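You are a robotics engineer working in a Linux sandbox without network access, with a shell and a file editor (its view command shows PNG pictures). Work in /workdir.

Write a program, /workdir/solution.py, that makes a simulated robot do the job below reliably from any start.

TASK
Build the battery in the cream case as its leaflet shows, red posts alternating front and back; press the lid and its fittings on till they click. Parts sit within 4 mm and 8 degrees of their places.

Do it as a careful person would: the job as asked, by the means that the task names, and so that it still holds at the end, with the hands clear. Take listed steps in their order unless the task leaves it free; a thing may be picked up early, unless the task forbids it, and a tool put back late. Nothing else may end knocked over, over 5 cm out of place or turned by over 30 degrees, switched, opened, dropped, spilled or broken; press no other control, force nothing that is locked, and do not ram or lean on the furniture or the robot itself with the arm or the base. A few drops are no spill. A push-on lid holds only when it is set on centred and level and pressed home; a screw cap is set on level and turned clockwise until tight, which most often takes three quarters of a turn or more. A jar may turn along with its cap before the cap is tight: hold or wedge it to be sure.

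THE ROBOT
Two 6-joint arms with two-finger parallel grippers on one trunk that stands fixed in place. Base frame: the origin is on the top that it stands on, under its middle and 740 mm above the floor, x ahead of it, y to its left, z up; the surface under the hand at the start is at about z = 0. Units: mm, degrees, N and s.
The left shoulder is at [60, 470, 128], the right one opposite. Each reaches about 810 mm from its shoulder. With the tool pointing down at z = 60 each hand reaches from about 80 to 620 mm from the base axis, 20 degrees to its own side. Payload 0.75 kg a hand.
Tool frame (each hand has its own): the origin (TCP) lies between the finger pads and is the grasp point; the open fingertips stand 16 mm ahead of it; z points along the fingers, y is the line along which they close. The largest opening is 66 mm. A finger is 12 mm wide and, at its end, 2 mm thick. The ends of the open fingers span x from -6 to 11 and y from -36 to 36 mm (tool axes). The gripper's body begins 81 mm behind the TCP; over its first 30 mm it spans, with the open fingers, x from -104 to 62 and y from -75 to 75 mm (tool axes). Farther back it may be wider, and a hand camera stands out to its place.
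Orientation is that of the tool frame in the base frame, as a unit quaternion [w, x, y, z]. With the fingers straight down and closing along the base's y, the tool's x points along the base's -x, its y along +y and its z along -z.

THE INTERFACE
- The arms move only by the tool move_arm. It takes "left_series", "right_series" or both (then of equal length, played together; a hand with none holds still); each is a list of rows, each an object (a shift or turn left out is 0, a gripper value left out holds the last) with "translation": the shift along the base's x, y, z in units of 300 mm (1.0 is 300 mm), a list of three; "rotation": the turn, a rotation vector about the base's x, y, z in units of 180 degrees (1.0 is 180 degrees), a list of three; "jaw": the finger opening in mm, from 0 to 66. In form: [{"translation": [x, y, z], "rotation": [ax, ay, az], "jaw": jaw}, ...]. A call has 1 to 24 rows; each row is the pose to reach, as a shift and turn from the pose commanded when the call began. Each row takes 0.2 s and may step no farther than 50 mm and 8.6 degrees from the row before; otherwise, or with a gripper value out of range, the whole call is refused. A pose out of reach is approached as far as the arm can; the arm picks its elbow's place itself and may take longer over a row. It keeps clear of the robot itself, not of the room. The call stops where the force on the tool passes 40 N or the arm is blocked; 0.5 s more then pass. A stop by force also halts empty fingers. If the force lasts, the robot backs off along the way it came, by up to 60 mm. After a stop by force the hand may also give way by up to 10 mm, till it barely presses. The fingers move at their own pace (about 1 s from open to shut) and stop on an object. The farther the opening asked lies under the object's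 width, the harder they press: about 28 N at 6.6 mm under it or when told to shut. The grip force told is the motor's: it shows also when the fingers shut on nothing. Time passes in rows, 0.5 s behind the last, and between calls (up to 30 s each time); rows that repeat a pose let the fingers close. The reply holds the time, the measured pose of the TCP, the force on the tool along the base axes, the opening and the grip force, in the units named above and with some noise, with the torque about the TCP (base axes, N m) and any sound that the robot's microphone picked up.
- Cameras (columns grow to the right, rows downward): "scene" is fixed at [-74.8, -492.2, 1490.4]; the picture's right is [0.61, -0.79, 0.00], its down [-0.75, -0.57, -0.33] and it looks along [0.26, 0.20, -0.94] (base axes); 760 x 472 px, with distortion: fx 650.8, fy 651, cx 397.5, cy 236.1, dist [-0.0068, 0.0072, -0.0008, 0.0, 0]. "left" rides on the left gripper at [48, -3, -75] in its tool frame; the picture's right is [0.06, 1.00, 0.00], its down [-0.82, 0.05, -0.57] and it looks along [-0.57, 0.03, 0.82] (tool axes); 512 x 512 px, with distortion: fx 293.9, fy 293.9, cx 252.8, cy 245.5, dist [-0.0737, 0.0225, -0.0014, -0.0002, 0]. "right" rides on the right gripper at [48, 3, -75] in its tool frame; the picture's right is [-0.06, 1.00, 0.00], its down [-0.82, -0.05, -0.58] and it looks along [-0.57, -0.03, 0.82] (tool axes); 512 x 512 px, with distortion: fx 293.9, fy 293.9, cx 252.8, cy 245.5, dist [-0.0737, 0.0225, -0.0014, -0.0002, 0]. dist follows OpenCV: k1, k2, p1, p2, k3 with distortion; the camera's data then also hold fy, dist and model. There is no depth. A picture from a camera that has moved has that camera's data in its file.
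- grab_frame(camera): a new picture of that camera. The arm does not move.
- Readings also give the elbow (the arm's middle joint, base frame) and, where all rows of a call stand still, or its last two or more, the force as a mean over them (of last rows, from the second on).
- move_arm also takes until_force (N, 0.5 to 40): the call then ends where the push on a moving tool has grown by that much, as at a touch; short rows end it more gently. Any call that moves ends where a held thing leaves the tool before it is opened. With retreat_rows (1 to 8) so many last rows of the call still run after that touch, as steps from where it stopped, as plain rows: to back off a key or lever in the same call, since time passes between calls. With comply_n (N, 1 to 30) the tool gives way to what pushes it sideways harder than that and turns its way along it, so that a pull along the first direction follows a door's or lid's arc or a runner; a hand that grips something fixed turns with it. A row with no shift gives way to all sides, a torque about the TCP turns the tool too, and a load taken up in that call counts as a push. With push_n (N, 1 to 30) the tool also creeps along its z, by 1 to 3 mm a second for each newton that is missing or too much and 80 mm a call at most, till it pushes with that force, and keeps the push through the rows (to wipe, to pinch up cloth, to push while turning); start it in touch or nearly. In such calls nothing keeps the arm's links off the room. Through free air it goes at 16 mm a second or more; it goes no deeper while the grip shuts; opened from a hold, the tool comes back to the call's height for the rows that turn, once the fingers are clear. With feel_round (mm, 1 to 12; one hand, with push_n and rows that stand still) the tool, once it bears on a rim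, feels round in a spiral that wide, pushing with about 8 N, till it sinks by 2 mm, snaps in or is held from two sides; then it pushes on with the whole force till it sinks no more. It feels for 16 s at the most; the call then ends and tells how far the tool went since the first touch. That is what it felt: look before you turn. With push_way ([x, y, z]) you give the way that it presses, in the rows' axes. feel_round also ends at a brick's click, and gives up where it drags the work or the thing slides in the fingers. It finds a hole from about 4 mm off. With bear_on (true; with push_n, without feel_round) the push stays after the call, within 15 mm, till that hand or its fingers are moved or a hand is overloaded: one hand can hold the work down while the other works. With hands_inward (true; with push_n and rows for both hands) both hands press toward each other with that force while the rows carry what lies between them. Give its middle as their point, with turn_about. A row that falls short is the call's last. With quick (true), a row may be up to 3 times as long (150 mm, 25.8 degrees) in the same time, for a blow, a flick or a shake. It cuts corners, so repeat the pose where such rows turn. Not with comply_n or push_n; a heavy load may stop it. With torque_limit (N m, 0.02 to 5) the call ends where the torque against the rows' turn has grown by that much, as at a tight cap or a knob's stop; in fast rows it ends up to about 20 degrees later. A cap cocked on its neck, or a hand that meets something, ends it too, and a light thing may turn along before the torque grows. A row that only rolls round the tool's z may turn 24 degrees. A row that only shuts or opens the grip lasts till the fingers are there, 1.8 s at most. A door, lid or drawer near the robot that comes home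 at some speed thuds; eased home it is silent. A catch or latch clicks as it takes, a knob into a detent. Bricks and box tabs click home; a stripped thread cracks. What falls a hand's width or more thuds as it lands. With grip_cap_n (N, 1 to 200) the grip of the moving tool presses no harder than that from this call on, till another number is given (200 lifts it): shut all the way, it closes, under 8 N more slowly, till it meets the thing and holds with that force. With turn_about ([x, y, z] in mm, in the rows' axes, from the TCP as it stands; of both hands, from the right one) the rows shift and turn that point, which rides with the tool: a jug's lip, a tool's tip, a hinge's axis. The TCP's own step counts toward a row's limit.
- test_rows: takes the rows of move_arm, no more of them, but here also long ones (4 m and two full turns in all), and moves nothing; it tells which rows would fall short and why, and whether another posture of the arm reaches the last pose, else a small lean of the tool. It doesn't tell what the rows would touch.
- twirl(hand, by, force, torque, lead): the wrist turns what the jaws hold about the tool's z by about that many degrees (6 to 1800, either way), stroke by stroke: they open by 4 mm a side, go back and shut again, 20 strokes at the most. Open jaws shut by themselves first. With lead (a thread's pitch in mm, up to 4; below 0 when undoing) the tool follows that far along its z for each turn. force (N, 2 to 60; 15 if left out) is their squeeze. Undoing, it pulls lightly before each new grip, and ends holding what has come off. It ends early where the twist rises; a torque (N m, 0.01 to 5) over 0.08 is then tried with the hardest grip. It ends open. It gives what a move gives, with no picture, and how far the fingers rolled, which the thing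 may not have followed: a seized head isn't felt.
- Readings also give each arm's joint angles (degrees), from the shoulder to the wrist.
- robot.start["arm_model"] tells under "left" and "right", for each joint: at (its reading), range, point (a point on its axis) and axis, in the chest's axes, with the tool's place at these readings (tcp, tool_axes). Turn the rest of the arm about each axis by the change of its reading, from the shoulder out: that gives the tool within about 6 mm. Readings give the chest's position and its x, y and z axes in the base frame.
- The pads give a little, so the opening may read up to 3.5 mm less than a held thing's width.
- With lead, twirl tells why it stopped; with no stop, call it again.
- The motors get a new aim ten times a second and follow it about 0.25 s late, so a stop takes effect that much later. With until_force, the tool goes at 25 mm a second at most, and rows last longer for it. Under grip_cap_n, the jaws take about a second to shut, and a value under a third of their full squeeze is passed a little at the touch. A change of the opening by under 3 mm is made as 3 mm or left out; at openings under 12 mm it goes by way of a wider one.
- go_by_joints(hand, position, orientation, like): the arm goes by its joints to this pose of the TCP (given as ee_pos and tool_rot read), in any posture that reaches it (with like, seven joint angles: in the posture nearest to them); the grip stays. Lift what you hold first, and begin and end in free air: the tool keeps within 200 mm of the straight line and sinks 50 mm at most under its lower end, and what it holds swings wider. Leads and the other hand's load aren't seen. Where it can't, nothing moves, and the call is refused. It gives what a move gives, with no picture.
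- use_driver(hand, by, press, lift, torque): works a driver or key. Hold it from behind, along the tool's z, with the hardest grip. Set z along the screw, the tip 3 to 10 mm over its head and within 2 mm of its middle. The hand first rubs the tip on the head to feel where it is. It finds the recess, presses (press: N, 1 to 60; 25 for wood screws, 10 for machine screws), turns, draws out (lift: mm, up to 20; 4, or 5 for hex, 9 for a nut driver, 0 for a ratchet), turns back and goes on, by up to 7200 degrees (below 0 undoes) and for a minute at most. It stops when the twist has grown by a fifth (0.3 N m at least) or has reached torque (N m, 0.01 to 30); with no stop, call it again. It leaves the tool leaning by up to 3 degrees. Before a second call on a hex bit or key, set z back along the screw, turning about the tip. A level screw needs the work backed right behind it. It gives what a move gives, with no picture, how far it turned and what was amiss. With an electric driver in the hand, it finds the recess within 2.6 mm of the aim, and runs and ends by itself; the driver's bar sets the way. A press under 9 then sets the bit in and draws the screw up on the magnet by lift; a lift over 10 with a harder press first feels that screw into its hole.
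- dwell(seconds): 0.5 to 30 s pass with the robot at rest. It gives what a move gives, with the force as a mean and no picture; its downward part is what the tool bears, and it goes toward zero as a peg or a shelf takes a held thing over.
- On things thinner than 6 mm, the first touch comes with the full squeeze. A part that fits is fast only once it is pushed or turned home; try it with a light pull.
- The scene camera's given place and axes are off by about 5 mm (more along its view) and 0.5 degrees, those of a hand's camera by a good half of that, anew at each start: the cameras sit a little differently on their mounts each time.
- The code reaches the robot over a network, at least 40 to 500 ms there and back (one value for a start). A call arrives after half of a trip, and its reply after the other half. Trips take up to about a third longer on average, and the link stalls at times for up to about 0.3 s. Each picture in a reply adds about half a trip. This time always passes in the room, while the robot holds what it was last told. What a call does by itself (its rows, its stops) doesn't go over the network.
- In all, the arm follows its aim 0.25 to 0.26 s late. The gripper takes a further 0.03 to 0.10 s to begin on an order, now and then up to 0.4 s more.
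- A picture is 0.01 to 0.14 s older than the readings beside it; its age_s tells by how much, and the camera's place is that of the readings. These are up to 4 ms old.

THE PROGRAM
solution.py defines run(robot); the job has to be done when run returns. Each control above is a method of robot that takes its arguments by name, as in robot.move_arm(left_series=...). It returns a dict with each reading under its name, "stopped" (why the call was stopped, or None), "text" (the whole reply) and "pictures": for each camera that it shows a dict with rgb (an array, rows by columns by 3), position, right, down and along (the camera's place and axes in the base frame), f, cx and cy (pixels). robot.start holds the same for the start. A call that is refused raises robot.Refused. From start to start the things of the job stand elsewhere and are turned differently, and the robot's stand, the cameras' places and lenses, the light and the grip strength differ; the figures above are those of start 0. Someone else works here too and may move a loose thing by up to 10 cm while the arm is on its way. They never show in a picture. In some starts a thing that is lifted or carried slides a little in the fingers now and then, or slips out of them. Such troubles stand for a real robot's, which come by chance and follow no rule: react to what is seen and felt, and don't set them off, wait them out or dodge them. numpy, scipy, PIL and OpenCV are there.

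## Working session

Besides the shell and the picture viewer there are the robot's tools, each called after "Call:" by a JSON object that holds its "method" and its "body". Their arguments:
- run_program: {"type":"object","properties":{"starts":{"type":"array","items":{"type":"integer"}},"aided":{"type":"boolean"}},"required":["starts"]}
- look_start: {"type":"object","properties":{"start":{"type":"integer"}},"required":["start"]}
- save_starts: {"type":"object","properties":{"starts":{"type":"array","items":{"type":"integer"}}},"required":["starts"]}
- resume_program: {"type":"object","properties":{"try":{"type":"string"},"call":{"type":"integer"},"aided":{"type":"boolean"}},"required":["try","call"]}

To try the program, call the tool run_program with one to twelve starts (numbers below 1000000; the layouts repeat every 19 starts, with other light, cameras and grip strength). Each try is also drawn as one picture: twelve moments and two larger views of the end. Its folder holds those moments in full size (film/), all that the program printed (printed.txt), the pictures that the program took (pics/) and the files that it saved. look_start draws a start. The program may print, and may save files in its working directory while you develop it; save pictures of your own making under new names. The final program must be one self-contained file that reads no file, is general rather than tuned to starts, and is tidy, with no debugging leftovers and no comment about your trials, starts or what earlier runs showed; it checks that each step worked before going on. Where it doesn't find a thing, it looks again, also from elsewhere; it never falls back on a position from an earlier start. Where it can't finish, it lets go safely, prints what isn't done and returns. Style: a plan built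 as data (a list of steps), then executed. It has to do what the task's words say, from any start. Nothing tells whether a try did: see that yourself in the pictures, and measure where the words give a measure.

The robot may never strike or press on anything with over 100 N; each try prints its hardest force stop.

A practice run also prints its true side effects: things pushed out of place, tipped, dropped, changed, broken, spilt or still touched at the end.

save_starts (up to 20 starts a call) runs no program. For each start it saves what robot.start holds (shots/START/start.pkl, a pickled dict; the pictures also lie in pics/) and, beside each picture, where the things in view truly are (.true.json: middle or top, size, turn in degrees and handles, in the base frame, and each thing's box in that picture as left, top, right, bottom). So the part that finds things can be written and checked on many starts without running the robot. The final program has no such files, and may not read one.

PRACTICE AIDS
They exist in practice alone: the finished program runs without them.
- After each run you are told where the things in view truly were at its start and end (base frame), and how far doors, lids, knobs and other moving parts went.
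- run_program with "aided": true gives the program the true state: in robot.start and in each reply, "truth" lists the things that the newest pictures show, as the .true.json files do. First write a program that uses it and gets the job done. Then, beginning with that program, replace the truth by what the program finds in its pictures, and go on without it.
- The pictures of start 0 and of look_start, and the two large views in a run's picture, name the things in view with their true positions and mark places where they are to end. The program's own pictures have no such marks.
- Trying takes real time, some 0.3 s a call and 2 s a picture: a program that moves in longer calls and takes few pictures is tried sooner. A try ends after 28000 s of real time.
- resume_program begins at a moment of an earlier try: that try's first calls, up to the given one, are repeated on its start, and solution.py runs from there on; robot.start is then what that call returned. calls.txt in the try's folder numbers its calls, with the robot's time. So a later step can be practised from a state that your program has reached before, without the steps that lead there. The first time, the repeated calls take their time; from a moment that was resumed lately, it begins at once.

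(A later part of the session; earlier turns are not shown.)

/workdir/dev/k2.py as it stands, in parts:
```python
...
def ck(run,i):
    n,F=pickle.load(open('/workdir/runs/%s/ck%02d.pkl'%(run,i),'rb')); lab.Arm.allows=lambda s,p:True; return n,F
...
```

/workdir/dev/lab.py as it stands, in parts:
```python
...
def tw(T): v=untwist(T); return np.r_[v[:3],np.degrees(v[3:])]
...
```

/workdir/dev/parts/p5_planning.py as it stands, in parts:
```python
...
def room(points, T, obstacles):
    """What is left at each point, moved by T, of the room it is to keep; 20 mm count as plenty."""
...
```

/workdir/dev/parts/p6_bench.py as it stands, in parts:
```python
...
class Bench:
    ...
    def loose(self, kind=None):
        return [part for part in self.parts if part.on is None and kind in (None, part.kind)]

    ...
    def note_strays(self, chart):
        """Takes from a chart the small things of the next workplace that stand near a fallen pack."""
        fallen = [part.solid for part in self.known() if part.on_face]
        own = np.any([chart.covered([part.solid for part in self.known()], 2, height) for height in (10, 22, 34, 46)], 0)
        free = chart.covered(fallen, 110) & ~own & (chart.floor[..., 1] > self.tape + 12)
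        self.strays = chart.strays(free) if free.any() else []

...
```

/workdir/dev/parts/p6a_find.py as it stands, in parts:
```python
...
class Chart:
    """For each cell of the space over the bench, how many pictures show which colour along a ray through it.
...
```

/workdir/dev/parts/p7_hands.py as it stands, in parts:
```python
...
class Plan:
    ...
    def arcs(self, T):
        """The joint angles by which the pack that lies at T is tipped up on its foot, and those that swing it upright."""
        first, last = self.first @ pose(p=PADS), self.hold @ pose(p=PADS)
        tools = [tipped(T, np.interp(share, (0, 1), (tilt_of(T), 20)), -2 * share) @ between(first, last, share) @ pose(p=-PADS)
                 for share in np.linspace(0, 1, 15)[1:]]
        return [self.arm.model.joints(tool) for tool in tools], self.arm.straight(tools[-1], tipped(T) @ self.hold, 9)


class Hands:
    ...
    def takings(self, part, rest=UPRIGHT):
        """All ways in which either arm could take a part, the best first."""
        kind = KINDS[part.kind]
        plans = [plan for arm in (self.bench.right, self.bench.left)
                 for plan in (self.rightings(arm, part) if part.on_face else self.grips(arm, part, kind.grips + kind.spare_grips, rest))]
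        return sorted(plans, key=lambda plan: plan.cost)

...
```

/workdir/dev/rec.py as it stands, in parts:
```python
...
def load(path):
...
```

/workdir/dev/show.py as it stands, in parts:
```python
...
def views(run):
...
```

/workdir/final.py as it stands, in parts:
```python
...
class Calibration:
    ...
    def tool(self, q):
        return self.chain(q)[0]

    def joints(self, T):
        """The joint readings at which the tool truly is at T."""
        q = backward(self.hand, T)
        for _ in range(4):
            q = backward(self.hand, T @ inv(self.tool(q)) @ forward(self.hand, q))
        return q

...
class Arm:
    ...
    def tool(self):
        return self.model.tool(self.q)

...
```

```bash
cd /workdir/dev; cat parts/p6a_find.py; cat q4.py wrap.py build.py
```

```text
# ---------------------------------------------------------------- finding things in pictures

def level_grid(x0, x1, y0, y1, z, cell):
    """Points of a level plane; rows run along y, columns along x."""
    x, y = np.meshgrid(np.arange(x0, x1, cell), np.arange(y0, y1, cell))
    return np.stack([x, y, 0 * x + z], -1).astype(np.float32)


def rim_template(yaw, scale, cell):
    half = int(104 / cell)
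    x, y, _ = np.moveaxis(level_grid(-half * cell, (half + 1) * cell, -half * cell, (half + 1) * cell, 0, cell) @ rz(np.radians(yaw)), -1, 0) / scale
    across = np.minimum(abs(abs(x)[..., None] - (0, 28, 56, 84)).min(2), abs(abs(y) - 39.5))
    outside = np.maximum(abs(x) - 84, abs(y) - 39.5).clip(0)
    lines = np.exp(-.5 * (np.maximum(across, outside) / 3) ** 2)
    near = outside < 8
    lines = (lines - lines[near].mean()) * near
    return (lines / abs(lines).sum()).astype(np.float32)


def find_case(view, cell=2.5):
    """The open case in one picture, by the bright lines of its rim; either end may be taken for +."""
    x, y, _ = view.on_level([(253, 140)], 92)[0]
    grid = level_grid(x - 260, x + 260, y - 260, y + 260, 92, cell)
    pixels = view.pixels(grid)
    white = np.log(sample(cv2.GaussianBlur(view.rgb.min(2), (0, 0), .8), pixels) + 20)
    ridges = cv2.morphologyEx(white, cv2.MORPH_TOPHAT, cv2.getStructuringElement(cv2.MORPH_ELLIPSE, (5, 5)))
    ridges = (ridges / (ridges + .15) * view.shows(pixels)).astype(np.float32)
    peaks = []
    for yaw in range(0, 180, 4):
        for scale in (.95, 1, 1.05):
            match = cv2.filter2D(ridges, -1, rim_template(yaw, scale, cell), borderType=cv2.BORDER_CONSTANT)
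            peaks.append((match.max(), match.argmax(), yaw, scale))
    best, tried = Fit(np.eye(4), None, 0, 0), []
    doubt = carried(spread((2.5, 2.5, 6), (3, 3, 1.5)), place(z=92))
    for _, index, yaw, scale in sorted(peaks, reverse=True):
        rim = view.T[:3, 3] + (grid.reshape(-1, 3)[index] - view.T[:3, 3]) / scale
        if best.score > .7 or len(tried) == 4:
            break
        if all(np.linalg.norm(rim - other) > 14 for other in tried):
            tried.append(rim)
            fit = locate([view], KINDS['case'].shape, place(*rim - (0, 0, 92), yaw), doubt, good=.72)
            for fit in [fit] + [refine([view], KINDS['case'].shape, fit.T @ place(x), doubt) for x in (-28, 28)]:
                best = fit if fit.evidence > best.evidence and fit.count > 150 else best
    return best


def sight_case(view, guess):
    """The open case near a guess or anywhere else in the picture. A fit that is off by one cell also looks fair."""
    shape, doubt = KINDS['case'].shape, carried(spread(3, 1.2), place(z=92))
    fit = locate([view], shape, guess, doubt, good=.7, searches=1)
    fit = max([fit] + [refine([view], shape, fit.T @ place(x), doubt) for x in (-28, 28)], key=lambda fit: fit.evidence)
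    if fit.score < .78:
        fit = max(fit, find_case(view), key=lambda fit: fit.evidence)
    return fit if fit.T[:3, 0] @ guess[:3, 0] > 0 else Fit(fit.T @ place(yaw=180), fit.covariance, fit.score, fit.count)


def label_side(views, T):
    """Above 0 where the case's blue label and red + are on the side -y of T, below 0 where they are on the other."""
    def patch(xs, zs):
        return np.array([(x, -40.8, z) for x in xs for z in zs])
    patches = patch(range(-40, 41, 5), (24, 30, 36, 57)), patch((-76, -62), (60, 74)), patch(range(-40, 41, 10), (64, 84))
    evidence = 0
    for way, face in ((1, T), (-1, T @ place(yaw=180))):
        found = []
        for view in views:
            eye, pixels = apply(inv(face), view.T[:3, 3]), [view.pixels(apply(face, points)) for points in patches]
            if -eye[1] - 41 > .2 * np.linalg.norm(eye) and view.shows(np.vstack(pixels)).all():
                label, plus, plain = (np.log(sample(view.rgb, at) + 10).mean(0) for at in pixels)
                found.append((label - plain) @ BLUE + (plus - plain) @ RED)
        if found:
            evidence += way * (max(found) - .18)
    return evidence


# Each colour as its lead in green and in blue over the mat's, in logarithms of the camera's values.
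SHADES = {'mat': [(0, 0)], 'wood': [(-.05, -.5), (-.03, -.25)], 'cream': [(-.04, -.045)], 'lead': [(-.065, .055)], 'dark': [],
          'red': [(-.46, -.72), (-.3, -.42)], 'yellow': [(.3, -.85), (.17, -.55)], 'blue': [(-.11, .62), (-.1, .42)],
          'green': [(.3, .13), (.19, .08)]}
COLOURS = list(SHADES)


def chroma(view):
    logs = np.log(cv2.GaussianBlur(view.rgb.astype(np.float32), (0, 0), 1.) + 4)
    return logs @ np.float32([GREEN, BLUE, BRIGHT * .577]).T


def mat_colour(views):
    """The commonest colour of the bench, in the pictures of one camera."""
    grid, found = level_grid(100, 500, -560, 400, 0, 8).reshape(-1, 3), []
    for view in views:
        pixels = view.pixels(grid)
        found.append(sample(chroma(view), pixels)[view.shows(pixels), :2])
    counts, green, blue = np.histogram2d(*np.vstack(found).T, bins=120, range=((-.3, .3), (-.3, .3)))
    i, j = np.unravel_index(cv2.GaussianBlur(counts, (0, 0), 2).argmax(), counts.shape)
    return np.array([green[i], blue[j]]) + .0025


def colour_labels(view, mat):
    """The index in COLOURS of each pixel; one more than the last where the fingers are."""
    values = chroma(view) - np.float32([*mat, 0])
    shades = [(index, shade) for index, name in enumerate(COLOURS) for shade in SHADES[name]]
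    nearest = np.argmin([(values[..., 0] - g) ** 2 + (values[..., 1] - b) ** 2 for _, (g, b) in shades], 0)
    labels = np.uint8([index for index, _ in shades])[nearest]
    light = values[..., 2]
    usual = np.percentile(light[view.masked == 0], 65)
    labels[(light < usual - 1.25) & np.isin(labels, [COLOURS.index(name) for name in ('mat', 'cream', 'lead')])] = COLOURS.index('dark')
    labels[view.masked > 0] = len(COLOURS)
    return labels


class Chart:
    """For each cell of the space over the bench, how many pictures show which colour along a ray through it.
    A cell within a part shows that part's colour from everywhere; one through which the mat is seen is empty."""

    CELL, LAYER = 2., 6.

    def __init__(self, views, mats, x0=-40, x1=640, y0=-760, y1=420):
        self.views, self.origin = views, np.array([x0, y0, self.LAYER / 2])
        blocks = level_grid(x0 + 1.5 * self.CELL, x1, y0 + 1.5 * self.CELL, y1, 0, 4 * self.CELL)
        self.votes = np.zeros((19, 4 * blocks.shape[0], 4 * blocks.shape[1], len(COLOURS)), np.uint8)
        self.floor = level_grid(x0, x0 + self.CELL * self.votes.shape[2], y0, y0 + self.CELL * self.votes.shape[1], 0, self.CELL)
        one_hot = np.eye(len(COLOURS) + 1, len(COLOURS), dtype=np.uint8)
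        for view in views:
            if view.labels is None:
                view.labels = colour_labels(view, mats[view.hand])
            near = np.linalg.norm(blocks - view.T[:3, 3], axis=2) < 540
            left, top, wide, high = cv2.boundingRect(near.astype(np.uint8))
            window = blocks[top:top + high, left:left + wide]
            for layer, votes in enumerate(self.votes if wide else ()):
                pixels = view.pixels(window + (0, 0, (layer + .5) * self.LAYER)).clip(-500, 1000).astype(np.float32)
                seen = cv2.remap(view.labels, cv2.resize(pixels, None, fx=4, fy=4), None, cv2.INTER_NEAREST, borderValue=len(COLOURS))
                votes[4 * top:4 * (top + high), 4 * left:4 * (left + wide)] += one_hot.take(seen, 0)

    def count(self, colours, layers=slice(None)):
        return sum(self.votes[layers, ..., COLOURS.index(name)] for name in colours)

    def share(self, colours):
        """How surely each cell is filled with one of these colours, from 0 to 1."""
        pro, ground = self.count(colours).astype(np.float32), self.count(('mat', 'wood'))
        return pro / (.7 * pro + 1.2 * ground + .3 * self.count(COLOURS) + .4)

    def cells(self, x, y, z):
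        return tuple(np.round((value - origin) / step).astype(int).clip(0, size - 1) for value, origin, step, size
                     in zip((z, y, x), self.origin[::-1], (self.LAYER, self.CELL, self.CELL), self.votes.shape))

    def covered(self, things, margin, height=10):
        """The floor's cells over which, at a height, these things lie within a margin."""
        mask = np.zeros(self.floor.shape[:2], bool)
        for shape, T, span in things:
            near = np.linalg.norm(self.floor - T[:3, 3], axis=2) < span + margin
            mask[near] |= shape.distance(apply(inv(T), self.floor[near] + (0, 0, height))) < margin
        return mask

    def strays(self, free):
        """Small things of any colour that stand on the free floor, as obstacles."""
        found = []
        for share, layer in itertools.product(map(self.share, (METAL, ['red'], ['cream'], ['yellow'])), (2, 4)):
            radius = cv2.distanceTransform(cv2.medianBlur(np.uint8((share[layer] > .8) & free), 3), cv2.DIST_L2, 5) * self.CELL
            for cell in zip(*np.nonzero((radius > 7) & (radius < 20) & (radius == cv2.dilate(radius, np.ones((9, 9)))))):
                shape = Shape()
                shape.cylinder(0, 0, radius[cell], 0, (layer + 1) * self.LAYER)
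                found.append((shape, pose(p=self.floor[cell]), 40))
        return found

    def candidates(self, kind, rest, free):
        """The poses on the free floor, best first, in which a part resting so would fill cells of its colours,
        with others around."""
        rng, span = np.random.default_rng(0), np.abs(apply(rest, kind.points)).max(0) + 14
        points = rng.uniform(-1, 1, (9000, 3)) * span
        points[:, 2] = (abs(points[:, 2]) // self.LAYER + .5) * self.LAYER
        points = points[(points[:, 2] > rest[2, 3] * (rest[2, 2] > .9)) & (points[:, 2] < 112)]
        depth = kind.shape.distance(apply(inv(rest), points))
        inside, around = points[(depth < -1) & (depth > -9)], points[(depth > 3) & (depth < 11)]
        share, red = self.share(kind.colours) * free, self.share(('red',))

        def merit(spots, samples):
            def mean(volume, points):
                c, s = np.cos(np.radians(spots[:, 2:])), np.sin(np.radians(spots[:, 2:]))
                x, y, z = points.T
                return volume[self.cells(spots[:, :1] + c * x - s * y, spots[:, 1:2] + s * x + c * y, z)].mean(1)
            mark = 0 if kind.mark is None else .4 * (mean(red, apply(rest, kind.mark + np.outer((-5, 0, 5), (1, 0, 0)))) - .5)
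            return mean(share, inside[:samples]) - mean(share, around[:samples]) + mark

        stride = 1 + int(span[:2].max() / 45)
        level = share[self.cells(0, 0, apply(rest, kind.middle)[2])[0]]
        rows, columns = np.nonzero(((level > .45) & (cv2.blur(level, (int(span[:2].max() * 1.2),) * 2) < level - .12))[::stride, ::stride])
        seeds = np.c_[columns, rows] * stride * self.CELL + self.origin[:2]
        period = 1 if kind.round and rest[2, 2] ** 2 > .9 else 360 // len(kind.turns) if rest[2, 2] > .9 else 360
        yaws = np.arange(0, period, 9)
        scores = np.array([merit(np.c_[seeds, np.full(len(seeds), yaw)], 60) for yaw in yaws])
        while True:
            scores[:, ~free[rows * stride, columns * stride]] = -1
            if not scores.size or scores.max() < .2:
                return
            turn, seed = np.unravel_index(scores.argmax(), scores.shape)
            first = spot = np.r_[seeds[seed], yaws[turn]]
            for scatter in (1, 1, .5, .25):
                spots = spot + rng.standard_normal((120, 3)) * scatter * (2 * stride, 2 * stride, 8 * (period > 1))
                values = merit(spots, 400)
                spot = spots[np.argsort(-values)[:5]].mean(0)
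            yield values.max(), place(spot[0], spot[1], 0, spot[2]) @ rest
            for x, y, yaw in (first, spot):
                alike = abs((yaws - yaw + period / 2) % period - period / 2) < 30
                scores[np.ix_(alike, np.hypot(*(seeds - (x, y)).T) < .55 * span[:2].min())] = -1

    def best_views(self, kind, T, count=6, within=1500):
        """The nearest pictures that hold most of a part."""
        points = apply(T, kind.points[::3])
        ranks = [np.linalg.norm(view.T[:3, 3] - points.mean(0)) / (view.shows(view.pixels(points)).mean() + .01) ** 2 for view in self.views]
        return [self.views[i] for i in np.argsort(ranks)[:count][::-1] if ranks[i] < within]
from show import *
from k2 import ck
from k6 import show
for run,a,b,i in (('036_start36',351,371,5),('036_start53',0,125,0),('030_start30',0,125,0),('030_start34',0,125,0),('030_start49',0,125,0),('030_start53',0,125,0)):
    V=views(run); n,F=ck(run,i); vs=[v for i,v in V.items() if a<=i<=b]; B=F.bench; B.strays=[]
    if i==5: p=B.loose('pack')[0]; p.T=twist(np.r_[380.62,161.92,12.29,np.radians([-66.87,-70.57,-66.64])])
    p=[p for p in F.bench.loose('pack') if p.on_face][0]
    for q in B.loose('pack'):
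        if q is not p: B.parts.remove(q)
    print(run,'before',[(t.arm.hand,round(t.cost,1)) for t in F.takings(p)[:3]])
    t=time.time(); ch=Chart(vs,F.mats); t1=time.time(); B.note_strays(ch); print(round(t1-t,1),round(time.time()-t1,1),[(T[:2,3].tolist(),round(-s.distance(np.array([[0,0,12.]]))[0])) for s,T,_ in B.strays])
    print('  after',[(t.arm.hand,round(t.cost,1)) for t in F.takings(p)[:3]],flush=True)
    if not F.takings(p):
        r=F.plan_tow(p,PLAN[5]); print('  tow',r and (r.args[1].arm.hand,r.args[1].grip.width,r.args[1].cost,tw(inv(p.T)@r.args[2][-1])))
"""dev wrapper: records, checkpoints"""
import lab,pickle,time,traceback,os,numpy as np
from lab import Rec,note,tw
def instrument():
    S={}
    import signal
    def boom(*a): raise Exception('cpu guard')
    try: signal.signal(signal.SIGPROF,boom); signal.setitimer(signal.ITIMER_PROF,1200)
    except Exception as e: note('no timer',e)
    look=lab.Arm.look; vf=open('views.pkl','wb')
    def look2(self,margin=4):
        v=look(self,margin); F=S.get('F')
        parts=[(p.kind,p.T,p.lost,p.on is not None,p is F.held) for p in F.bench.parts] if F else []
        if F and F.held: parts=[(k,F.plan.arm.tool@F.in_hand if h else T,l,o,h) for k,T,l,o,h in parts]
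        pickle.dump((Rec.now.n,self.hand,v.T,self.model.eye,self.width,margin,parts),vf); vf.flush(); return v
    lab.Arm.look=look2
    init=lab.Fitter.__init__
    def init2(self,b): init(self,b); S['F']=self
    lab.Fitter.__init__=init2
    co=lab.Fitter.carry_out
    def co2(self,step,*a,**k):
        i=lab.PLAN.index(step); S['F']=self
        pickle.dump((Rec.now.n,self),open('ck%02d.pkl'%i,'wb'))
        note('STEP',i,step.name,'cpu %.0f'%time.process_time()); return co(self,step,*a,**k)
    lab.Fitter.carry_out=co2
    return S
def run(robot):
    rb=Rec(robot); S=instrument()
    try: lab.run(rb)
    except Exception: note(traceback.format_exc()); print(traceback.format_exc()[-600:])
    note('END cpu %.0f'%time.process_time())
    if 'F' in S: pickle.dump((rb.n,S['F']),open('ckend.pkl','wb'))
    robot.grab_frame(camera='scene')
def resume(robot,run,i,last=99):
    rb=Rec(robot); S=instrument(); n,F=pickle.load(open('/workdir/runs/%s/ck%02d.pkl'%(run,i),'rb')); rb.n=n; S['F']=F
    F.bench.left.robot=F.bench.right.robot=rb
    for a in (F.bench.left,F.bench.right): a.__dict__.setdefault("squeeze",200)
    try:
        for step in lab.PLAN[i:last+1]: F.carry_out(step)
    except Exception: note(traceback.format_exc()); print(traceback.format_exc()[-600:])
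    note('END cpu %.0f'%time.process_time()); pickle.dump((rb.n,F),open('ckend.pkl','wb')); robot.grab_frame(camera='scene')
def drops(robot,kinds=('link','pillar','eye','strip','red cap','black cap','lid')):
    """lets go of each kind once, on purpose, to practise the recovery"""
    todo=list(kinds)+['pillar','strip','pack']; rng=np.random.default_rng(int(abs(robot.start['right_ee_pos'][0])*10))
    rise=lab.Hands.rise; pick=lab.Hands.pick; S={'on':False}
    def pick2(self,part,plan):
        S['on']=part.kind in todo and lab.tilt_of(part.T)<10 and len(part.tried)==0
        try: return pick(self,part,plan)
        finally: S['on']=False
    def rise2(self,arm,straight=35):
        if S['on'] and self.held:
            S['on']=False; todo.remove(self.held.kind); h=rng.uniform(45,130); note('DROP',self.held.kind,round(h))
            up=lab.shifted(arm.tool,z=35); arm.follow(arm.straight(arm.tool,up,15)+arm.straight(up,self.raised(arm,up,up[2,3]+h-35)))
            w=arm.width; arm.follow(arm.straight(arm.tool,self.raised(arm,lab.shifted(arm.tool,*rng.uniform(-25,25,2)),arm.tool[2,3]+70),20),66); arm.jaws(0); self.check_held()
        return rise(self,arm,straight)
    co=lab.Fitter.carry_out
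    def co2(self,step):
        try: return co(self,step)
        except lab.Trouble as e:
            note('TROUBLE GAVE UP',step.name,e)
            if step.kind in ('pack','lid'): raise
            if self.held: self.put_back()
            P=self.bench.loose(step.kind); self.bench.parts.remove(max(P,key=lambda p:(p.lost,len(p.tried))))
    lab.Hands.pick=pick2; lab.Hands.rise=rise2; lab.Fitter.carry_out=co2; Rec.calls=3000; Rec.wall=6000
    run(robot)
def probe(robot,run,i,fn):
    rb=Rec(robot); S=instrument(); n,F=pickle.load(open('/workdir/runs/%s/ck%02d.pkl'%(run,i),'rb')); rb.n=n; S['F']=F
    F.bench.left.robot=F.bench.right.robot=rb
    try: fn(F)
    except Exception: note(traceback.format_exc()); print(traceback.format_exc()[-600:])
    note('END'); robot.grab_frame(camera='scene')
"""build.py [dev]: writes /workdir/solution.py (final form), or the dev wrapper"""
import sys,glob,re,ast
if len(sys.argv)>1 and sys.argv[1]=='dev':
    open('/workdir/solution.py','w').write("import sys\nsys.path.insert(0,'/workdir/dev')\nimport wrap\ndef run(robot):\n    "+(sys.argv[2] if len(sys.argv)>2 else 'wrap.run(robot)')+"\n"); sys.exit()
src=''.join(open(f).read() for f in sorted(glob.glob('/workdir/dev/parts/p*.py')))
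out=[l for l in src.split('\n') if not re.match(r'\s*note\(',l) and not l.rstrip().endswith('#dev')]
src='\n'.join(out).replace('f1 = ','')
ast.parse(src); assert not re.search(r'(?<![.\w])note\(',src.replace('def note(','')) and 'tw(' not in src
open('/workdir/final.py','w').write(src)
if len(sys.argv)==1: open('/workdir/solution.py','w').write(src)
print(len(out),'lines')
```

```bash
cd /workdir/dev; cat parts/p3_arm.py; cat k2.py k4.py m4.py n.sh
```

```text
# ---------------------------------------------------------------- moving an arm

LIGHT = np.array([1, 0, 0, 1, 1, 1], bool)  # the joints that bear little weight
SHAKE = np.radians([.6, -.6, .5, -.5, .4, -.4, .3, -.3, .2, -.2, 0])


class Trouble(Exception):
    """A step did not go as meant."""


class Arm:
    """One arm, moved between true poses. Its aim leads the joints by their sag and their friction."""

    def __init__(self, robot, hand):
        self.robot, self.hand = robot, hand
        self.model = Calibration(hand, robot.start)
        self.trim, self.shaken = np.zeros(6), np.zeros(6, bool)
        self.load, self.squeeze = 0., 200
        self.wall = -565
        self.clicks = 0
        self.note(robot.start)
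        self.aim, self.adrift = self.q, True

    def note(self, reply):
        self.reply = reply
        self.q = backward(self.hand, read_pose(reply, self.hand))
        self.width = reply[self.hand + '_width']
        self.listen(reply)

    def listen(self, reply):
        """Counts the catches that were heard to take, less those that let go again."""
        heard = str(reply.get('heard'))
        self.clicks += heard.count('snap') + heard.count('click') - heard.count('pop')

    @property
    def tool(self):
        return self.model.tool(self.q)

    def elbow_room(self, q):
        """How far the upper arm's corner, which swings out behind the shoulder, keeps from the wall at the right."""
        return SHOULDER[self.hand][1] + 300 * np.sin(q[1]) * np.sin(q[0]) - 45 - self.wall

    def anchor(self, T):
        """Goes to a pose by the robot's own planner, after which the commanded pose is known."""
        turn = Rotation.from_matrix(T[:3, :3]).as_quat()[[3, 0, 1, 2]]
        self.note(self.robot.go_by_joints(hand=self.hand, position=T[:3, 3].tolist(), orientation=turn.tolist()))
        self.aim, self.adrift = backward(self.hand, T), False

    def levers(self, q, point):
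        """How a point that rides with the tool shifts, and how the tool turns, with each joint."""
        tool, frames = self.model.chain(q)
        axes = np.array([F[:3, k] for F, k in zip(frames, AXES)])
        return np.c_[np.cross(axes, apply(tool, point) - np.array(frames)[:6, :3, 3]), axes].T

    def play(self, q):
        """Middle and half width of the band in which each joint comes to rest beside its aim."""
        fore = abs(np.sin(q[1] + q[2]))
        shoulder = .1 + (.58 + .34 * self.load) * abs(np.sin(q[1] + .2) + fore)
        elbow = .1 + (.36 + .4 * self.load) * fore
        roll, pitch = -self.levers(q, (0, 0, 0))[2, 3:5] / HAND_LENGTH * np.add((.45, .2), .72 * self.load)
        return (np.radians([.05, shoulder, elbow, roll - .03, pitch - .08, 0]) + self.trim,
                np.radians([.14, .12 + .55 * shoulder, .15 + .42 * elbow, .17, .22, .25]))

    def rows(self, aims):
        origin = forward(self.hand, self.aim)
        return [{'translation': ((T[:3, 3] - origin[:3, 3]) / 300).tolist(),
                 'rotation': (Rotation.from_matrix(T[:3, :3] @ origin[:3, :3].T).as_rotvec() / np.pi).tolist()}
                for T in (forward(self.hand, aim) for aim in aims)]

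    def send(self, aims, jaw=None, **options):
        """One call. False where it was stopped or fell short; after that the aim is only a guess."""
        rows = self.rows(aims)
        if jaw is not None:
            rows = [dict(row, jaw=float(np.clip(jaw, 0, 66))) for row in rows]
        self.note(self.robot.move_arm(**{self.hand + '_series': rows}, **options))
        done = not self.reply['stopped'] and 'out of reach' not in self.reply['text']
        self.aim = aims[-1]
        if not done:
            self.aim, self.adrift = self.q - (0 if 'measured one' in self.reply['text'] else self.play(self.q)[0]), True
        return done

    def allows(self, path):
        """Whether the robot would follow these joint angles without meeting itself."""
        picks = np.unique(np.linspace(0, len(path) - 1, 24).round().astype(int))
        try:
            reply = self.robot.test_rows(**{self.hand + '_series': self.rows([path[i] for i in picks])})
        except self.robot.Refused:
            return True
        return 'would fall short' not in reply['text']

    def split(self, a, b, mm=36, degrees=7.):
        """Even steps from one set of joint angles to another, none too long for a row. An outstretched arm goes
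        slowly, or its friction would be taken for a push."""
        count = 1
        while True:
            path = [a + (b - a) * i / count for i in range(count + 1)]
            poses = [forward(self.hand, q) for q in path]
            worst = np.max([np.divide(apart(A, B), (mm, degrees)) for A, B in zip(poses, poses[1:])])
            pace = np.clip((np.degrees(min(a[2], b[2])) - 30 - 14 * self.load) / 4, 2.5 - self.load, 12)
            worst = max(worst, (np.degrees(abs(b - a)) / (12, pace * (2 - self.load), pace, 12, 12, 12)).max() / count)
            if worst <= 1:
                return path[1:]
            count = int(count * worst) + 1

    def straight(self, A, B, step=30):
        distance, angle = apart(A, B)
        count = int(max(distance / step, angle / 6)) + 1
        return [self.model.joints(between(A, B, (i + 1) / count)) for i in range(count)]

    def follow(self, path, jaw=None, free=True):
        """Runs through a list of joint angles. In free air it learns how far the joints now sag."""
        start = last = self.q
        way, aims, self.shaken = np.zeros(6), [self.aim], np.zeros(6, bool)
        for q in path:
            moves = abs(q - last) > np.radians(.15)
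            way, last = np.where(moves, np.sign(q - last), way), np.where(moves, q, last)
            sag, band = self.play(q)
            aims += self.split(aims[-1], q - sag + way * band, 48, 8.3)
        for first in range(1, len(aims), 21):
            if not self.send(aims[first:first + 21], jaw):
                return False
        if free:
            self.learn(way * ((self.q - start) * way > np.radians(.8)))
        return True

    def learn(self, way):
        if self.adrift:
            return
        sag, band = self.play(self.q)
        lag = self.q - self.aim - sag
        self.trim = self.trim + ~LIGHT * np.where(way != 0, .5 * (lag + way * band), lag - lag.clip(-band, band))

    def line(self, T, step=30, free=True):
        return self.follow(self.straight(self.tool, T, step), free=free)

    def nudge(self, turn, free=True, shake=False):
        """Turns some joints a little, their play taken up first; the others are left without strain.
        Those to shake swing about their aim, ever less, and so come to rest right on it."""
        sag, band = self.play(self.q)
        way, pull = np.sign(turn), self.aim + sag - self.q
        pull = np.where(way == 0, pull.clip(-.5 * band, .5 * band), way * np.maximum(pull * way, .9 * band))
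        aim = self.q - sag + np.where(shake, 0, pull) + turn
        done = self.send(self.split(self.aim, aim, 10) + [aim + swing * shake for swing in SHAKE if np.any(shake)])
        if free and not done:
            raise Trouble('the %s hand has met something' % self.hand)
        if free:
            self.learn(way * (np.arange(6) == 2))

    def sink(self, point, mm):
        """Lowers a point that rides with the tool by the shoulder alone."""
        self.nudge(-np.eye(6)[1] * mm / self.levers(self.q, point)[2, 1], free=False)

    def correct(self, T, point, above=0., within=1., span=30., finely=False):
        """One correction toward a pose, judged at a point that rides with the tool and a span around it. With above,
        the point is to stay that much higher, where the shoulder alone can lower it. True where none was needed.
        Elbow and forearm make no small turns well, so the wrist makes up for them."""
        self.trim = self.trim + .7 * self.shaken * (self.q - self.aim - self.play(self.q)[0])
        low = self.q.copy()
        for _ in range(3):
            tool, J = self.model.tool(low), self.levers(low, point)
            miss = np.r_[apply(T, point) - apply(tool, point), untwist(T @ inv(tool))[3:]]
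            low[1] += miss[2] / J[2, 1]
        if np.linalg.norm(miss[:3]) > 30 or np.linalg.norm(miss[3:]) > .3:
            raise Trouble('the %s hand is far from where it should be' % self.hand)
        turn, shake = np.zeros(6), LIGHT & finely & (not self.shaken.any())
        if np.linalg.norm(miss * (1, 1, 0, 0, 0, span)) > within or np.degrees(np.linalg.norm(miss[3:5])) > 1.5 or shake.any():
            used = abs(np.linalg.solve(J, miss)) >= np.radians([0, 0, .8 * np.cos(low[3]) ** 2, .5, 0, 0])
            weights = np.array([1, 1, 1, 10, 10, 100])
            turn[used] = np.linalg.lstsq(weights[:, None] * J[:, used], weights * miss, rcond=None)[0]
            matters = abs(turn) * np.linalg.norm(J.T * (1, 1, 1, 40, 40, span), axis=1) > .4 * within
            shake |= LIGHT & finely & matters
            turn[LIGHT & ~matters & ~shake] = 0
        turn[1] += low[1] - self.q[1] + above / J[2, 1]
        if abs(turn[1] * J[2, 1]) < .8 + min(.25 * above, 2):
            turn[1] = 0
        if turn.any():
            self.shaken = shake if shake.any() else self.shaken & (turn == 0)
            self.nudge(turn, shake=shake)
        return not turn.any()

    def settle(self, T, point=(0, 0, 0), within=1.2, rounds=4):
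        return any(self.correct(T, point, 0, within) for _ in range(rounds))

    def press(self, point):
        """Pushes straight down ever harder, each joint by its share so that the tool does not tilt, till
        something clicks; then eases off."""
        aim, felt, clicks = self.q - self.play(self.q)[0], 0, self.clicks
        for force in (12, 19, 25, 29, 32, 35):
            aim = aim - SOFTNESS * self.levers(self.q, point)[2] / 1000 * np.clip(force - felt, 0, 12)
            tool = self.tool #dev
            done = self.send(self.split(self.aim, aim, 8) + [aim])
            felt = self.reply[self.hand + '_wrist_force'][2]
            note('   press', force, self.reply[self.hand + '_wrist_force'], tw(inv(tool) @ self.tool), self.clicks)
            if self.clicks > clicks or not done:
                break
        self.send(self.split(self.aim, .4 * self.aim + .6 * (self.q - self.play(self.q)[0])))

    def jaws(self, width, force=200):
        self.send([self.aim] * 2, width, **({} if force == self.squeeze else {'grip_cap_n': force}))
        self.squeeze = force
        return self.width

    def look(self, margin=4):
        """A new picture of this arm's camera, with the fingers masked."""
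        reply = self.robot.grab_frame(camera=self.hand)
        picture = reply['pictures'][self.hand]
        self.listen(reply)
        self.q = backward(self.hand, camera_pose(picture) @ inv(self.model.mount))
        view = View(picture, self.tool @ self.model.eye)
        view.mask_fingers(self.model.eye, self.width, margin)
        view.q, view.hand = self.q, self.hand
        return view
from lab import *
import lab
def ck(run,i):
    n,F=pickle.load(open('/workdir/runs/%s/ck%02d.pkl'%(run,i),'rb')); lab.Arm.allows=lambda s,p:True; return n,F
if __name__=='__main__':
    i=int(sys.argv[2]); n,F=ck(sys.argv[1],i)
    for p in F.bench.loose(PLAN[i].kind):
        print(n,p.lost,tw(p.T))
        for pl in (F.plan_for_seat,F.plan_relay,F.plan_push):
            t=time.time(); r=pl(p,PLAN[i]); print('  ',pl.__name__,r and [np.r_[a[:3,3],tilt_of(a),from_trunk(a)] if isinstance(a,np.ndarray) else (a.arm.hand,round(a.cost,1)) for a in getattr(r,'args',[0,r])[1:]],round(time.time()-t,1))
from lab import *
import lab
lab.Arm.allows=lambda s,p:True
def end(run): return pickle.load(open('/workdir/runs/%s/ckend.pkl'%run,'rb'))[1]
def why(F,arm,T,w,part):
    q=arm.model.joints(T); H=hand_points(w); obs=F.bench.obstacles(part); names=['table','wall','leaf']+[p.kind for p in F.bench.known(part)]
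    r=[room(H,T,[o]) for o in obs]; i=int(np.argmin([x.min() for x in r]))
    return np.degrees(q).round(),'strain %.1f %.1f'%(strain(arm,T),strain(arm,shifted(T,z=35))),names[i],r[i].min().round(1),H[r[i].argmin(),:3].round(),'trunk %.0f'%from_trunk(T)
if __name__=='__main__':
    F=end('025_start15'); p=F.bench.loose('pack')[0]; arm=F.bench.left; print(tw(p.T)); k=KINDS['pack']
    G=F.grips(arm,p,k.grips+k.spare_grips); print(len(G))
    for pl in G:
        T=p.T@pl.hold; top,up,lo=F.way_in(arm,T,F.travel_height('pack',inv(pl.hold)))
        print(pl.grip.width,tilt_of(T).round(),*why(F,arm,T,pl.grip.opening,p),F.can_go(arm,T,pl.grip.opening,'pack',inv(pl.hold),F.bench.obstacles(p)),top[:3,3].round(),strain(arm,top),len(F.landings(arm,p,inv(pl.hold),68)))
    print([(q.kind,q.T[:2,3].round()) for q in F.bench.known(p) if np.linalg.norm(q.T[:3,3]-p.T[:3,3])<200])
    F=end('025_start11'); p=F.bench.loose('pack')[0]; print(tw(p.T),apply(p.T,(0,0,98)))
    for arm in (F.bench.right,F.bench.left):
        for hold,c in k.grips[0].holds[4:6]:
            U=tipped_up(p.T)@hold; print(arm.hand,'U',*why(F,arm,U,68,p))
            for lean in (0,-30,30):
                R=U[:3,:3]@ry(np.radians(lean)); print('   ',lean,*why(F,arm,pose(R,apply(p.T,(0,0,98.5))-R@PADS),68,p))
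    F=end('025_start6'); p=F.bench.loose('link')[0]; r=F.plan_push(p,PLAN[10]); print(tw(p.T),tw(F.bench.fixtures[1][1]),r and [(a[:3,3],from_trunk(a)) for a in r.args[1:]])
    print([ (i,r['text'][-60:]) for i,(n,k,r) in enumerate(load('/workdir/runs/025_start6/log.pkl')) if n=='test_rows' and i>570][:4])
"""m4.py RUNNO: troubles, stops, sounds, moved bystanders"""
from rec import load
import glob,sys,numpy as np,collections
for r in sorted(glob.glob('/workdir/runs/%s_*'%sys.argv[1])):
    L=load(r+'/log.pkl'); N=open(r+'/notes.txt').read().splitlines()
    S=collections.defaultdict(list)
    for i,(n,k,x) in enumerate(L):
        if x.get('heard'): S[x['heard']].append(i)
    print('==',r.split('/')[-1],N[-1].split()[-1],'cpu',{k:len(v) if k=='snap' else v for k,v in S.items()},'relays',sum('relay' in l for l in N),'push',sum('push' in l for l in N),'sunk',sum('sunk' in l for l in N),'lowered',sum('lowered' in l for l in N))
    for l in N:
        if 'TROUBLE' in l or 'Error' in l: print('  ',l[:140])
    for i,(n,k,x) in enumerate(L):
        h='left' if 'left_series' in k else 'right'
        if x.get('stopped'): print('   stop',i,x['stopped'][8:75],[round(v) for v in x[h+'_ee_pos']],[round(v) for v in x[h+'_joint angles']])
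    first={}
    for i,(n,k,x) in enumerate(L):
        for t in x.get('truth') or []:
            if any(w in t['name'] for w in ('boot','nut','spacer','leaflet','rack','valve','refilled','tray')) and 'middle' in t:
                P=first.setdefault(t['name'],[])
                if all(np.linalg.norm(np.subtract(t['middle'],p))>2.5 for p in P):
                    P.append(t['middle'])
                    if i>140: print('   moved?',i,t['name'],t['middle'])
awk -v a=$2 -v b=$3 '$1>=a && $1<=b' /workdir/runs/$1/notes.txt | grep -v "${4:-find\|base}" | sed 's/  */ /g' | cut -c1-150
```

```bash
cd /workdir/dev; cat k6.py q3.py; ls ../runs | tail -40; ls ../shots/15 ../shots/15/pics; timeout 500 python3 q4.py 2>&1 | cut -c1-900
```

```text
from k4 import *
def show(r): return r and [r.args[0].kind]+[np.r_[a[:3,3],tilt_of(a),from_trunk(a)].round() if isinstance(a,np.ndarray) else (a.arm.hand,round(a.cost,1),a.grip.width) for a in r.args[1:]]
if __name__=='__main__':
  F=end('025_start6'); p=F.bench.loose('link')[0]; lab.Arm.allows=lambda s,path:from_trunk(s.model.tool(path[-1]))>14
  for pl in (F.plan_push,F.plan_clearing):
    t=time.time(); r=pl(p,PLAN[10]); print(time.time()-t, show(r))
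  q=[q for q in F.bench.known(p) if np.linalg.norm(q.T[:3,3]-p.T[:3,3])<130][0]; print([(round(x.cost,1),round(from_trunk(q.T@x.hold))) for x in F.takings(q)[:8]]); q.lost=True; print(show(F.plan_push(p,PLAN[10])))
  F=end('025_start11'); p=F.bench.loose('pack')[0]; t=time.time(); print(show(F.plan_push(p,PLAN[5])),time.time()-t)
"""top view of beliefs and bare spots"""
from k2 import *
def top(F,extra=(),f='/tmp/a.png'):
    im=np.full((720,1200,3),90,np.uint8); uv=lambda p:(int(430-p[1]),int(660-p[0]))
    for x,y,r in F.bench.spots:
        if r>0: cv2.circle(im,uv((x,y)),int(r),(200,220,200),-1)
    for T,kind,c in [(p.T,p.kind,(255,0,0)) for p in F.bench.known()]+[(T,'pack',(0,0,255)) for T in extra]:
        for q in apply(T,KINDS[kind].points): cv2.circle(im,uv(q),1,c,-1)
    cv2.imwrite(f,im)
if __name__=='__main__':
    n,F=pickle.load(open('/workdir/runs/%s/ckend.pkl'%sys.argv[1],'rb')); top(F)
027_start11
027_start13
027_start15
027_start16
027_start17
027_start18
027_start5
027_start9
028_start1
028_start10
028_start11
028_start15
029_start15
030_start19
030_start21
030_start22
030_start23
030_start25
030_start27
030_start30
030_start34
030_start49
030_start53
031_start25
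032_start25
033_start25
034_start25
035_start25
036_start20
036_start23
036_start24
036_start26
036_start28
036_start29
036_start31
036_start32
036_start33
036_start35
036_start36
036_start53
../shots/15:
pics
start.pkl

../shots/15/pics:
000_left.json
000_left.png
000_left.true.json
000_right.json
000_right.png
000_right.true.json
000_scene.json
000_scene.png
000_scene.true.json
036_start36 before [('left', np.float64(1.1)), ('left', np.float64(1.3)), ('left', np.float64(1.4))]
0.8 2.2 [([328.0, 194.0], 6), ([506.0, 204.0], 6), ([506.0, 218.0], 6), ([506.0, 220.0], 6), ([506.0, 236.0], 6), ([506.0, 238.0], 6), ([506.0, 240.0], 6), ([506.0, 242.0], 6), ([506.0, 244.0], 6), ([504.0, 258.0], 6), ([504.0, 260.0], 6), ([272.0, 322.0], 6), ([328.0, 196.0], 11), ([270.0, 320.0], 12), ([272.0, 320.0], 12), ([332.0, 250.0], 6), ([332.0, 250.0], 12), ([512.0, 174.0], 6), ([514.0, 174.0], 6), ([504.0, 176.0], 6), ([506.0, 176.0], 6), ([508.0, 176.0], 6), ([510.0, 176.0], 6), ([490.0, 178.0], 6), ([492.0, 178.0], 6), ([488.0, 316.0], 6), ([500.0, 178.0], 10), ([486.0, 314.0], 12)]
  after []
  tow ('left', 8, np.float64(1.1498623632489497), array([ 1.34, 31.28, 14.95,  0.  , -0.09, -0.28]))
036_start53 before [('left', np.float64(0.3)), ('left', np.float64(0.5)), ('left', np.float64(0.5))]
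4.8 1.5 [([350.0, 218.0], 6), ([320.0, 336.0], 6), ([322.0, 336.0], 6), ([324.0, 336.0], 6), ([350.0, 218.0], 10), ([298.0, 332.0], 12), ([300.0, 332.0], 12), ([302.0, 332.0], 12), ([304.0, 332.0], 12), ([326.0, 332.0], 12), ([298.0, 334.0], 12), ([300.0, 334.0], 12), ([302.0, 334.0], 12), ([304.0, 334.0], 12), ([338.0, 250.0], 6), ([344.0, 252.0], 9), ([402.0, 220.0], 6)]
  after []
  tow ('left', 58, np.float64(0.07969467738194738), array([ -0.69, -87.05,  50.8 ,  -1.07, -12.22,   9.95]))
030_start30 before [('left', np.float64(0.6)), ('left', np.float64(0.8)), ('left', np.float64(0.9))]
5.0 1.7 [([346.0, 294.0], 6), ([112.0, 390.0], 6), ([122.0, 402.0], 6), ([124.0, 404.0], 6), ([126.0, 406.0], 6), ([138.0, 422.0], 6), ([346.0, 294.0], 10), ([346.0, 296.0], 10), ([118.0, 396.0], 11), ([120.0, 398.0], 11), ([138.0, 420.0], 12), ([138.0, 422.0], 12), ([140.0, 422.0], 12), ([346.0, 350.0], 6), ([344.0, 350.0], 12), ([346.0, 350.0], 12)]
  after [('left', np.float64(0.6)), ('left', np.float64(0.8)), ('left', np.float64(0.9))]
030_start34 before [('left', np.float64(0.3)), ('left', np.float64(0.5)), ('left', np.float64(0.5))]
5.0 1.6 [([348.0, 218.0], 6), ([348.0, 220.0], 6), ([318.0, 336.0], 6), ([320.0, 336.0], 6), ([322.0, 336.0], 6), ([324.0, 336.0], 6), ([326.0, 336.0], 6), ([328.0, 336.0], 6), ([298.0, 340.0], 6), ([348.0, 218.0], 9), ([346.0, 220.0], 9), ([310.0, 334.0], 12), ([312.0, 334.0], 12), ([314.0, 334.0], 12), ([316.0, 334.0], 12), ([318.0, 334.0], 12), ([320.0, 334.0], 12), ([322.0, 334.0], 12), ([324.0, 334.0], 12), ([288.0, 340.0], 8), ([336.0, 250.0], 6), ([340.0, 250.0], 10), ([342.0, 250.0], 10), ([400.0, 222.0], 6)]
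  after []
  tow ('left', 58, np.float64(0.08168520443159336), array([ -0.48, -87.25,  50.35,  -1.04, -12.26,   9.68]))
030_start49 before [('left', np.float64(0.6)), ('left', np.float64(0.8)), ('left', np.float64(0.8))]
5.0 1.5 [([346.0, 294.0], 6), ([346.0, 296.0], 6), ([116.0, 394.0], 6), ([128.0, 408.0], 6), ([130.0, 410.0], 6), ([138.0, 420.0], 6), ([138.0, 422.0], 6), ([140.0, 422.0], 6), ([344.0, 294.0], 9), ([122.0, 400.0], 12), ([124.0, 402.0], 12), ([126.0, 404.0], 12), ([128.0, 406.0], 12), ([128.0, 408.0], 12), ([130.0, 408.0], 12), ([140.0, 422.0], 12), ([346.0, 350.0], 6), ([346.0, 352.0], 6), ([344.0, 350.0], 12)]
  after [('left', np.float64(0.6)), ('left', np.float64(0.8)), ('left', np.float64(0.8))]
030_start53 before [('left', np.float64(0.3)), ('left', np.float64(0.5)), ('left', np.float64(0.5))]
4.7 1.6 [([350.0, 218.0], 6), ([330.0, 334.0], 6), ([314.0, 336.0], 6), ([316.0, 336.0], 6), ([318.0, 336.0], 6), ([320.0, 336.0], 6), ([322.0, 336.0], 6), ([324.0, 336.0], 6), ([326.0, 336.0], 6), ([328.0, 336.0], 6), ([330.0, 336.0], 6), ([350.0, 218.0], 10), ([296.0, 332.0], 12), ([298.0, 332.0], 12), ([320.0, 332.0], 12), ([296.0, 334.0], 12), ([298.0, 334.0], 12), ([338.0, 248.0], 6), ([340.0, 248.0], 6), ([338.0, 250.0], 6), ([344.0, 250.0], 10), ([402.0, 220.0], 6)]
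  after []
  tow ('left', 58, np.float64(0.07864121194246493), array([ -0.96, -86.2 ,  52.03,  -1.05, -12.27,   9.71]))
```

```bash
cd /workdir/dev; cat > q5.py <<'E'
from show import *
from k2 import ck
run,a,b,i=('036_start53',0,125,0)
V=views(run); n,F=ck(run,i); vs=[v for i,v in V.items() if a<=i<=b]; B=F.bench; B.strays=[]
p=[p for p in F.bench.loose('pack') if p.on_face][0]
print(tw(p.T), p.middle, B.tape)
plans=F.takings(p)
ch=Chart(vs,F.mats); B.note_strays(ch)
for pl in plans[:6]:
    arm=pl.arm; T=p.T@pl.first
    out=[]
    for name,path in (('first',[arm.model.joints(T)]),('a0',pl.arcs(p.T)[0]),('a1',pl.arcs(p.T)[1])):
        r=[(min(room(OPEN_HAND,arm.model.tool(q),[o]).min() for q in path),o[1][:2,3].tolist()) for o in B.strays]
        out.append((name,[(round(x,1),y) for x,y in sorted(r)[:2]]))
    print(round(pl.cost,1),T[:3,3].round(),out)
import json
for t in json.load(open('/workdir/shots/15/pics/000_scene.true.json')):
    if 'middle' in t and t['middle'][1]>120: print(t['name'],t['middle'],t.get('size'))
E
timeout 300 python3 q5.py; python3 -c "
import cv2
im=cv2.imread('/workdir/shots/15/pics/000_scene.png'); print(im.shape)
"; head -c 600 ../shots/15/pics/000_scene.true.json; grep -n "relay" ../runs/036_start53/notes.txt
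```

```text
[306.43 139.17  18.65 -53.58 -67.98 -80.1 ] [303.55 189.2   29.36] 144.0
0.3 [302. 221.  48.] [('first', [(np.float64(3.2), [350.0, 218.0]), (np.float64(12.7), [344.0, 252.0])]), ('a0', [(np.float64(-1.5), [350.0, 218.0]), (np.float64(5.8), [350.0, 218.0])]), ('a1', [(np.float64(20.0), [298.0, 332.0]), (np.float64(20.0), [298.0, 334.0])])]
0.5 [302. 227.  47.] [('first', [(np.float64(3.2), [350.0, 218.0]), (np.float64(12.5), [344.0, 252.0])]), ('a0', [(np.float64(-1.5), [350.0, 218.0]), (np.float64(5.8), [350.0, 218.0])]), ('a1', [(np.float64(20.0), [298.0, 332.0]), (np.float64(20.0), [298.0, 334.0])])]
0.5 [302. 221.  48.] [('first', [(np.float64(3.2), [350.0, 218.0]), (np.float64(12.7), [344.0, 252.0])]), ('a0', [(np.float64(-1.4), [350.0, 218.0]), (np.float64(5.9), [350.0, 218.0])]), ('a1', [(np.float64(20.0), [298.0, 332.0]), (np.float64(20.0), [298.0, 334.0])])]
0.6 [302. 221.  48.] [('first', [(np.float64(3.2), [350.0, 218.0]), (np.float64(12.7), [344.0, 252.0])]), ('a0', [(np.float64(-1.5), [350.0, 218.0]), (np.float64(5.7), [350.0, 218.0])]), ('a1', [(np.float64(20.0), [298.0, 332.0]), (np.float64(20.0), [298.0, 334.0])])]
0.7 [302. 227.  47.] [('first', [(np.float64(3.2), [350.0, 218.0]), (np.float64(12.5), [344.0, 252.0])]), ('a0', [(np.float64(-1.5), [350.0, 218.0]), (np.float64(5.7), [350.0, 218.0])]), ('a1', [(np.float64(20.0), [298.0, 332.0]), (np.float64(20.0), [298.0, 334.0])])]
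0.8 [302. 227.  47.] [('first', [(np.float64(3.2), [350.0, 218.0]), (np.float64(12.5), [344.0, 252.0])]), ('a0', [(np.float64(-1.4), [350.0, 218.0]), (np.float64(5.9), [350.0, 218.0])]), ('a1', [(np.float64(20.0), [298.0, 332.0]), (np.float64(20.0), [298.0, 334.0])])]
(472, 760, 3)
{"time_s": 0.0, "things": [{"name": "empty battery case", "centre": [289.0, -246.0, 46.0], "size": [171.0, 82.0, 92.0], "yaw": -90.0, "tilt": 0, "foot_top_z": [0.0, 92.0], "box": [359, 196, 460, 278]}, {"name": "plate pack", "centre": [265.0, 84.0, 60.0], "size": [23.0, 74.0, 104.0], "yaw": -90.0, "tilt": 0, "foot_top_z": [8.0, 112.0], "box": [232, 165, 266, 214]}, {"name": "plate pack", "centre": [477.0, -39.0, 52.0], "size": [23.0, 74.0, 104.0], "yaw": -21.0, "tilt": 0, "foot_top_z": [0.0, 104.0], "box": [330, 98, 366, 144]}, {"name": "plate pack", "centre": [557.0, 89.0, 52.0], "size": [23.113: 236  301   relay pack [476.   -41.19  -0.07   0.07  -0.03 -20.98] right 23 160 [ 424. -408.    0.    0.    0.   60.]
142: 291  368   relay pack [306.43 139.17  18.65 -53.58 -67.98 -80.1 ] left 58 180 [152.   8.   0.   0.   0.  60.]
166: 353  444   relay pack [556.93  86.93   2.56  -0.25  -0.12 111.08] left 23 140 [168. -56.   0.   0.   0. -60.]
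174: 387  495   relay pack [556.42  85.53   1.67   0.21  -0.16 111.75] left 23 130 [168. -24.   0.   0.   0. -60.]
183: 418  536   relay pack [555.02  83.95   2.61   0.17  -0.09 111.51] left 23 130 [168. -24.   0.   0.   0. -60.]
266: 573  717   relay link [ 215.86 -417.65   -0.45   -0.07   -0.21   74.87] right 46 170 [ 408. -440.    0.    0.    0.   60.]
```

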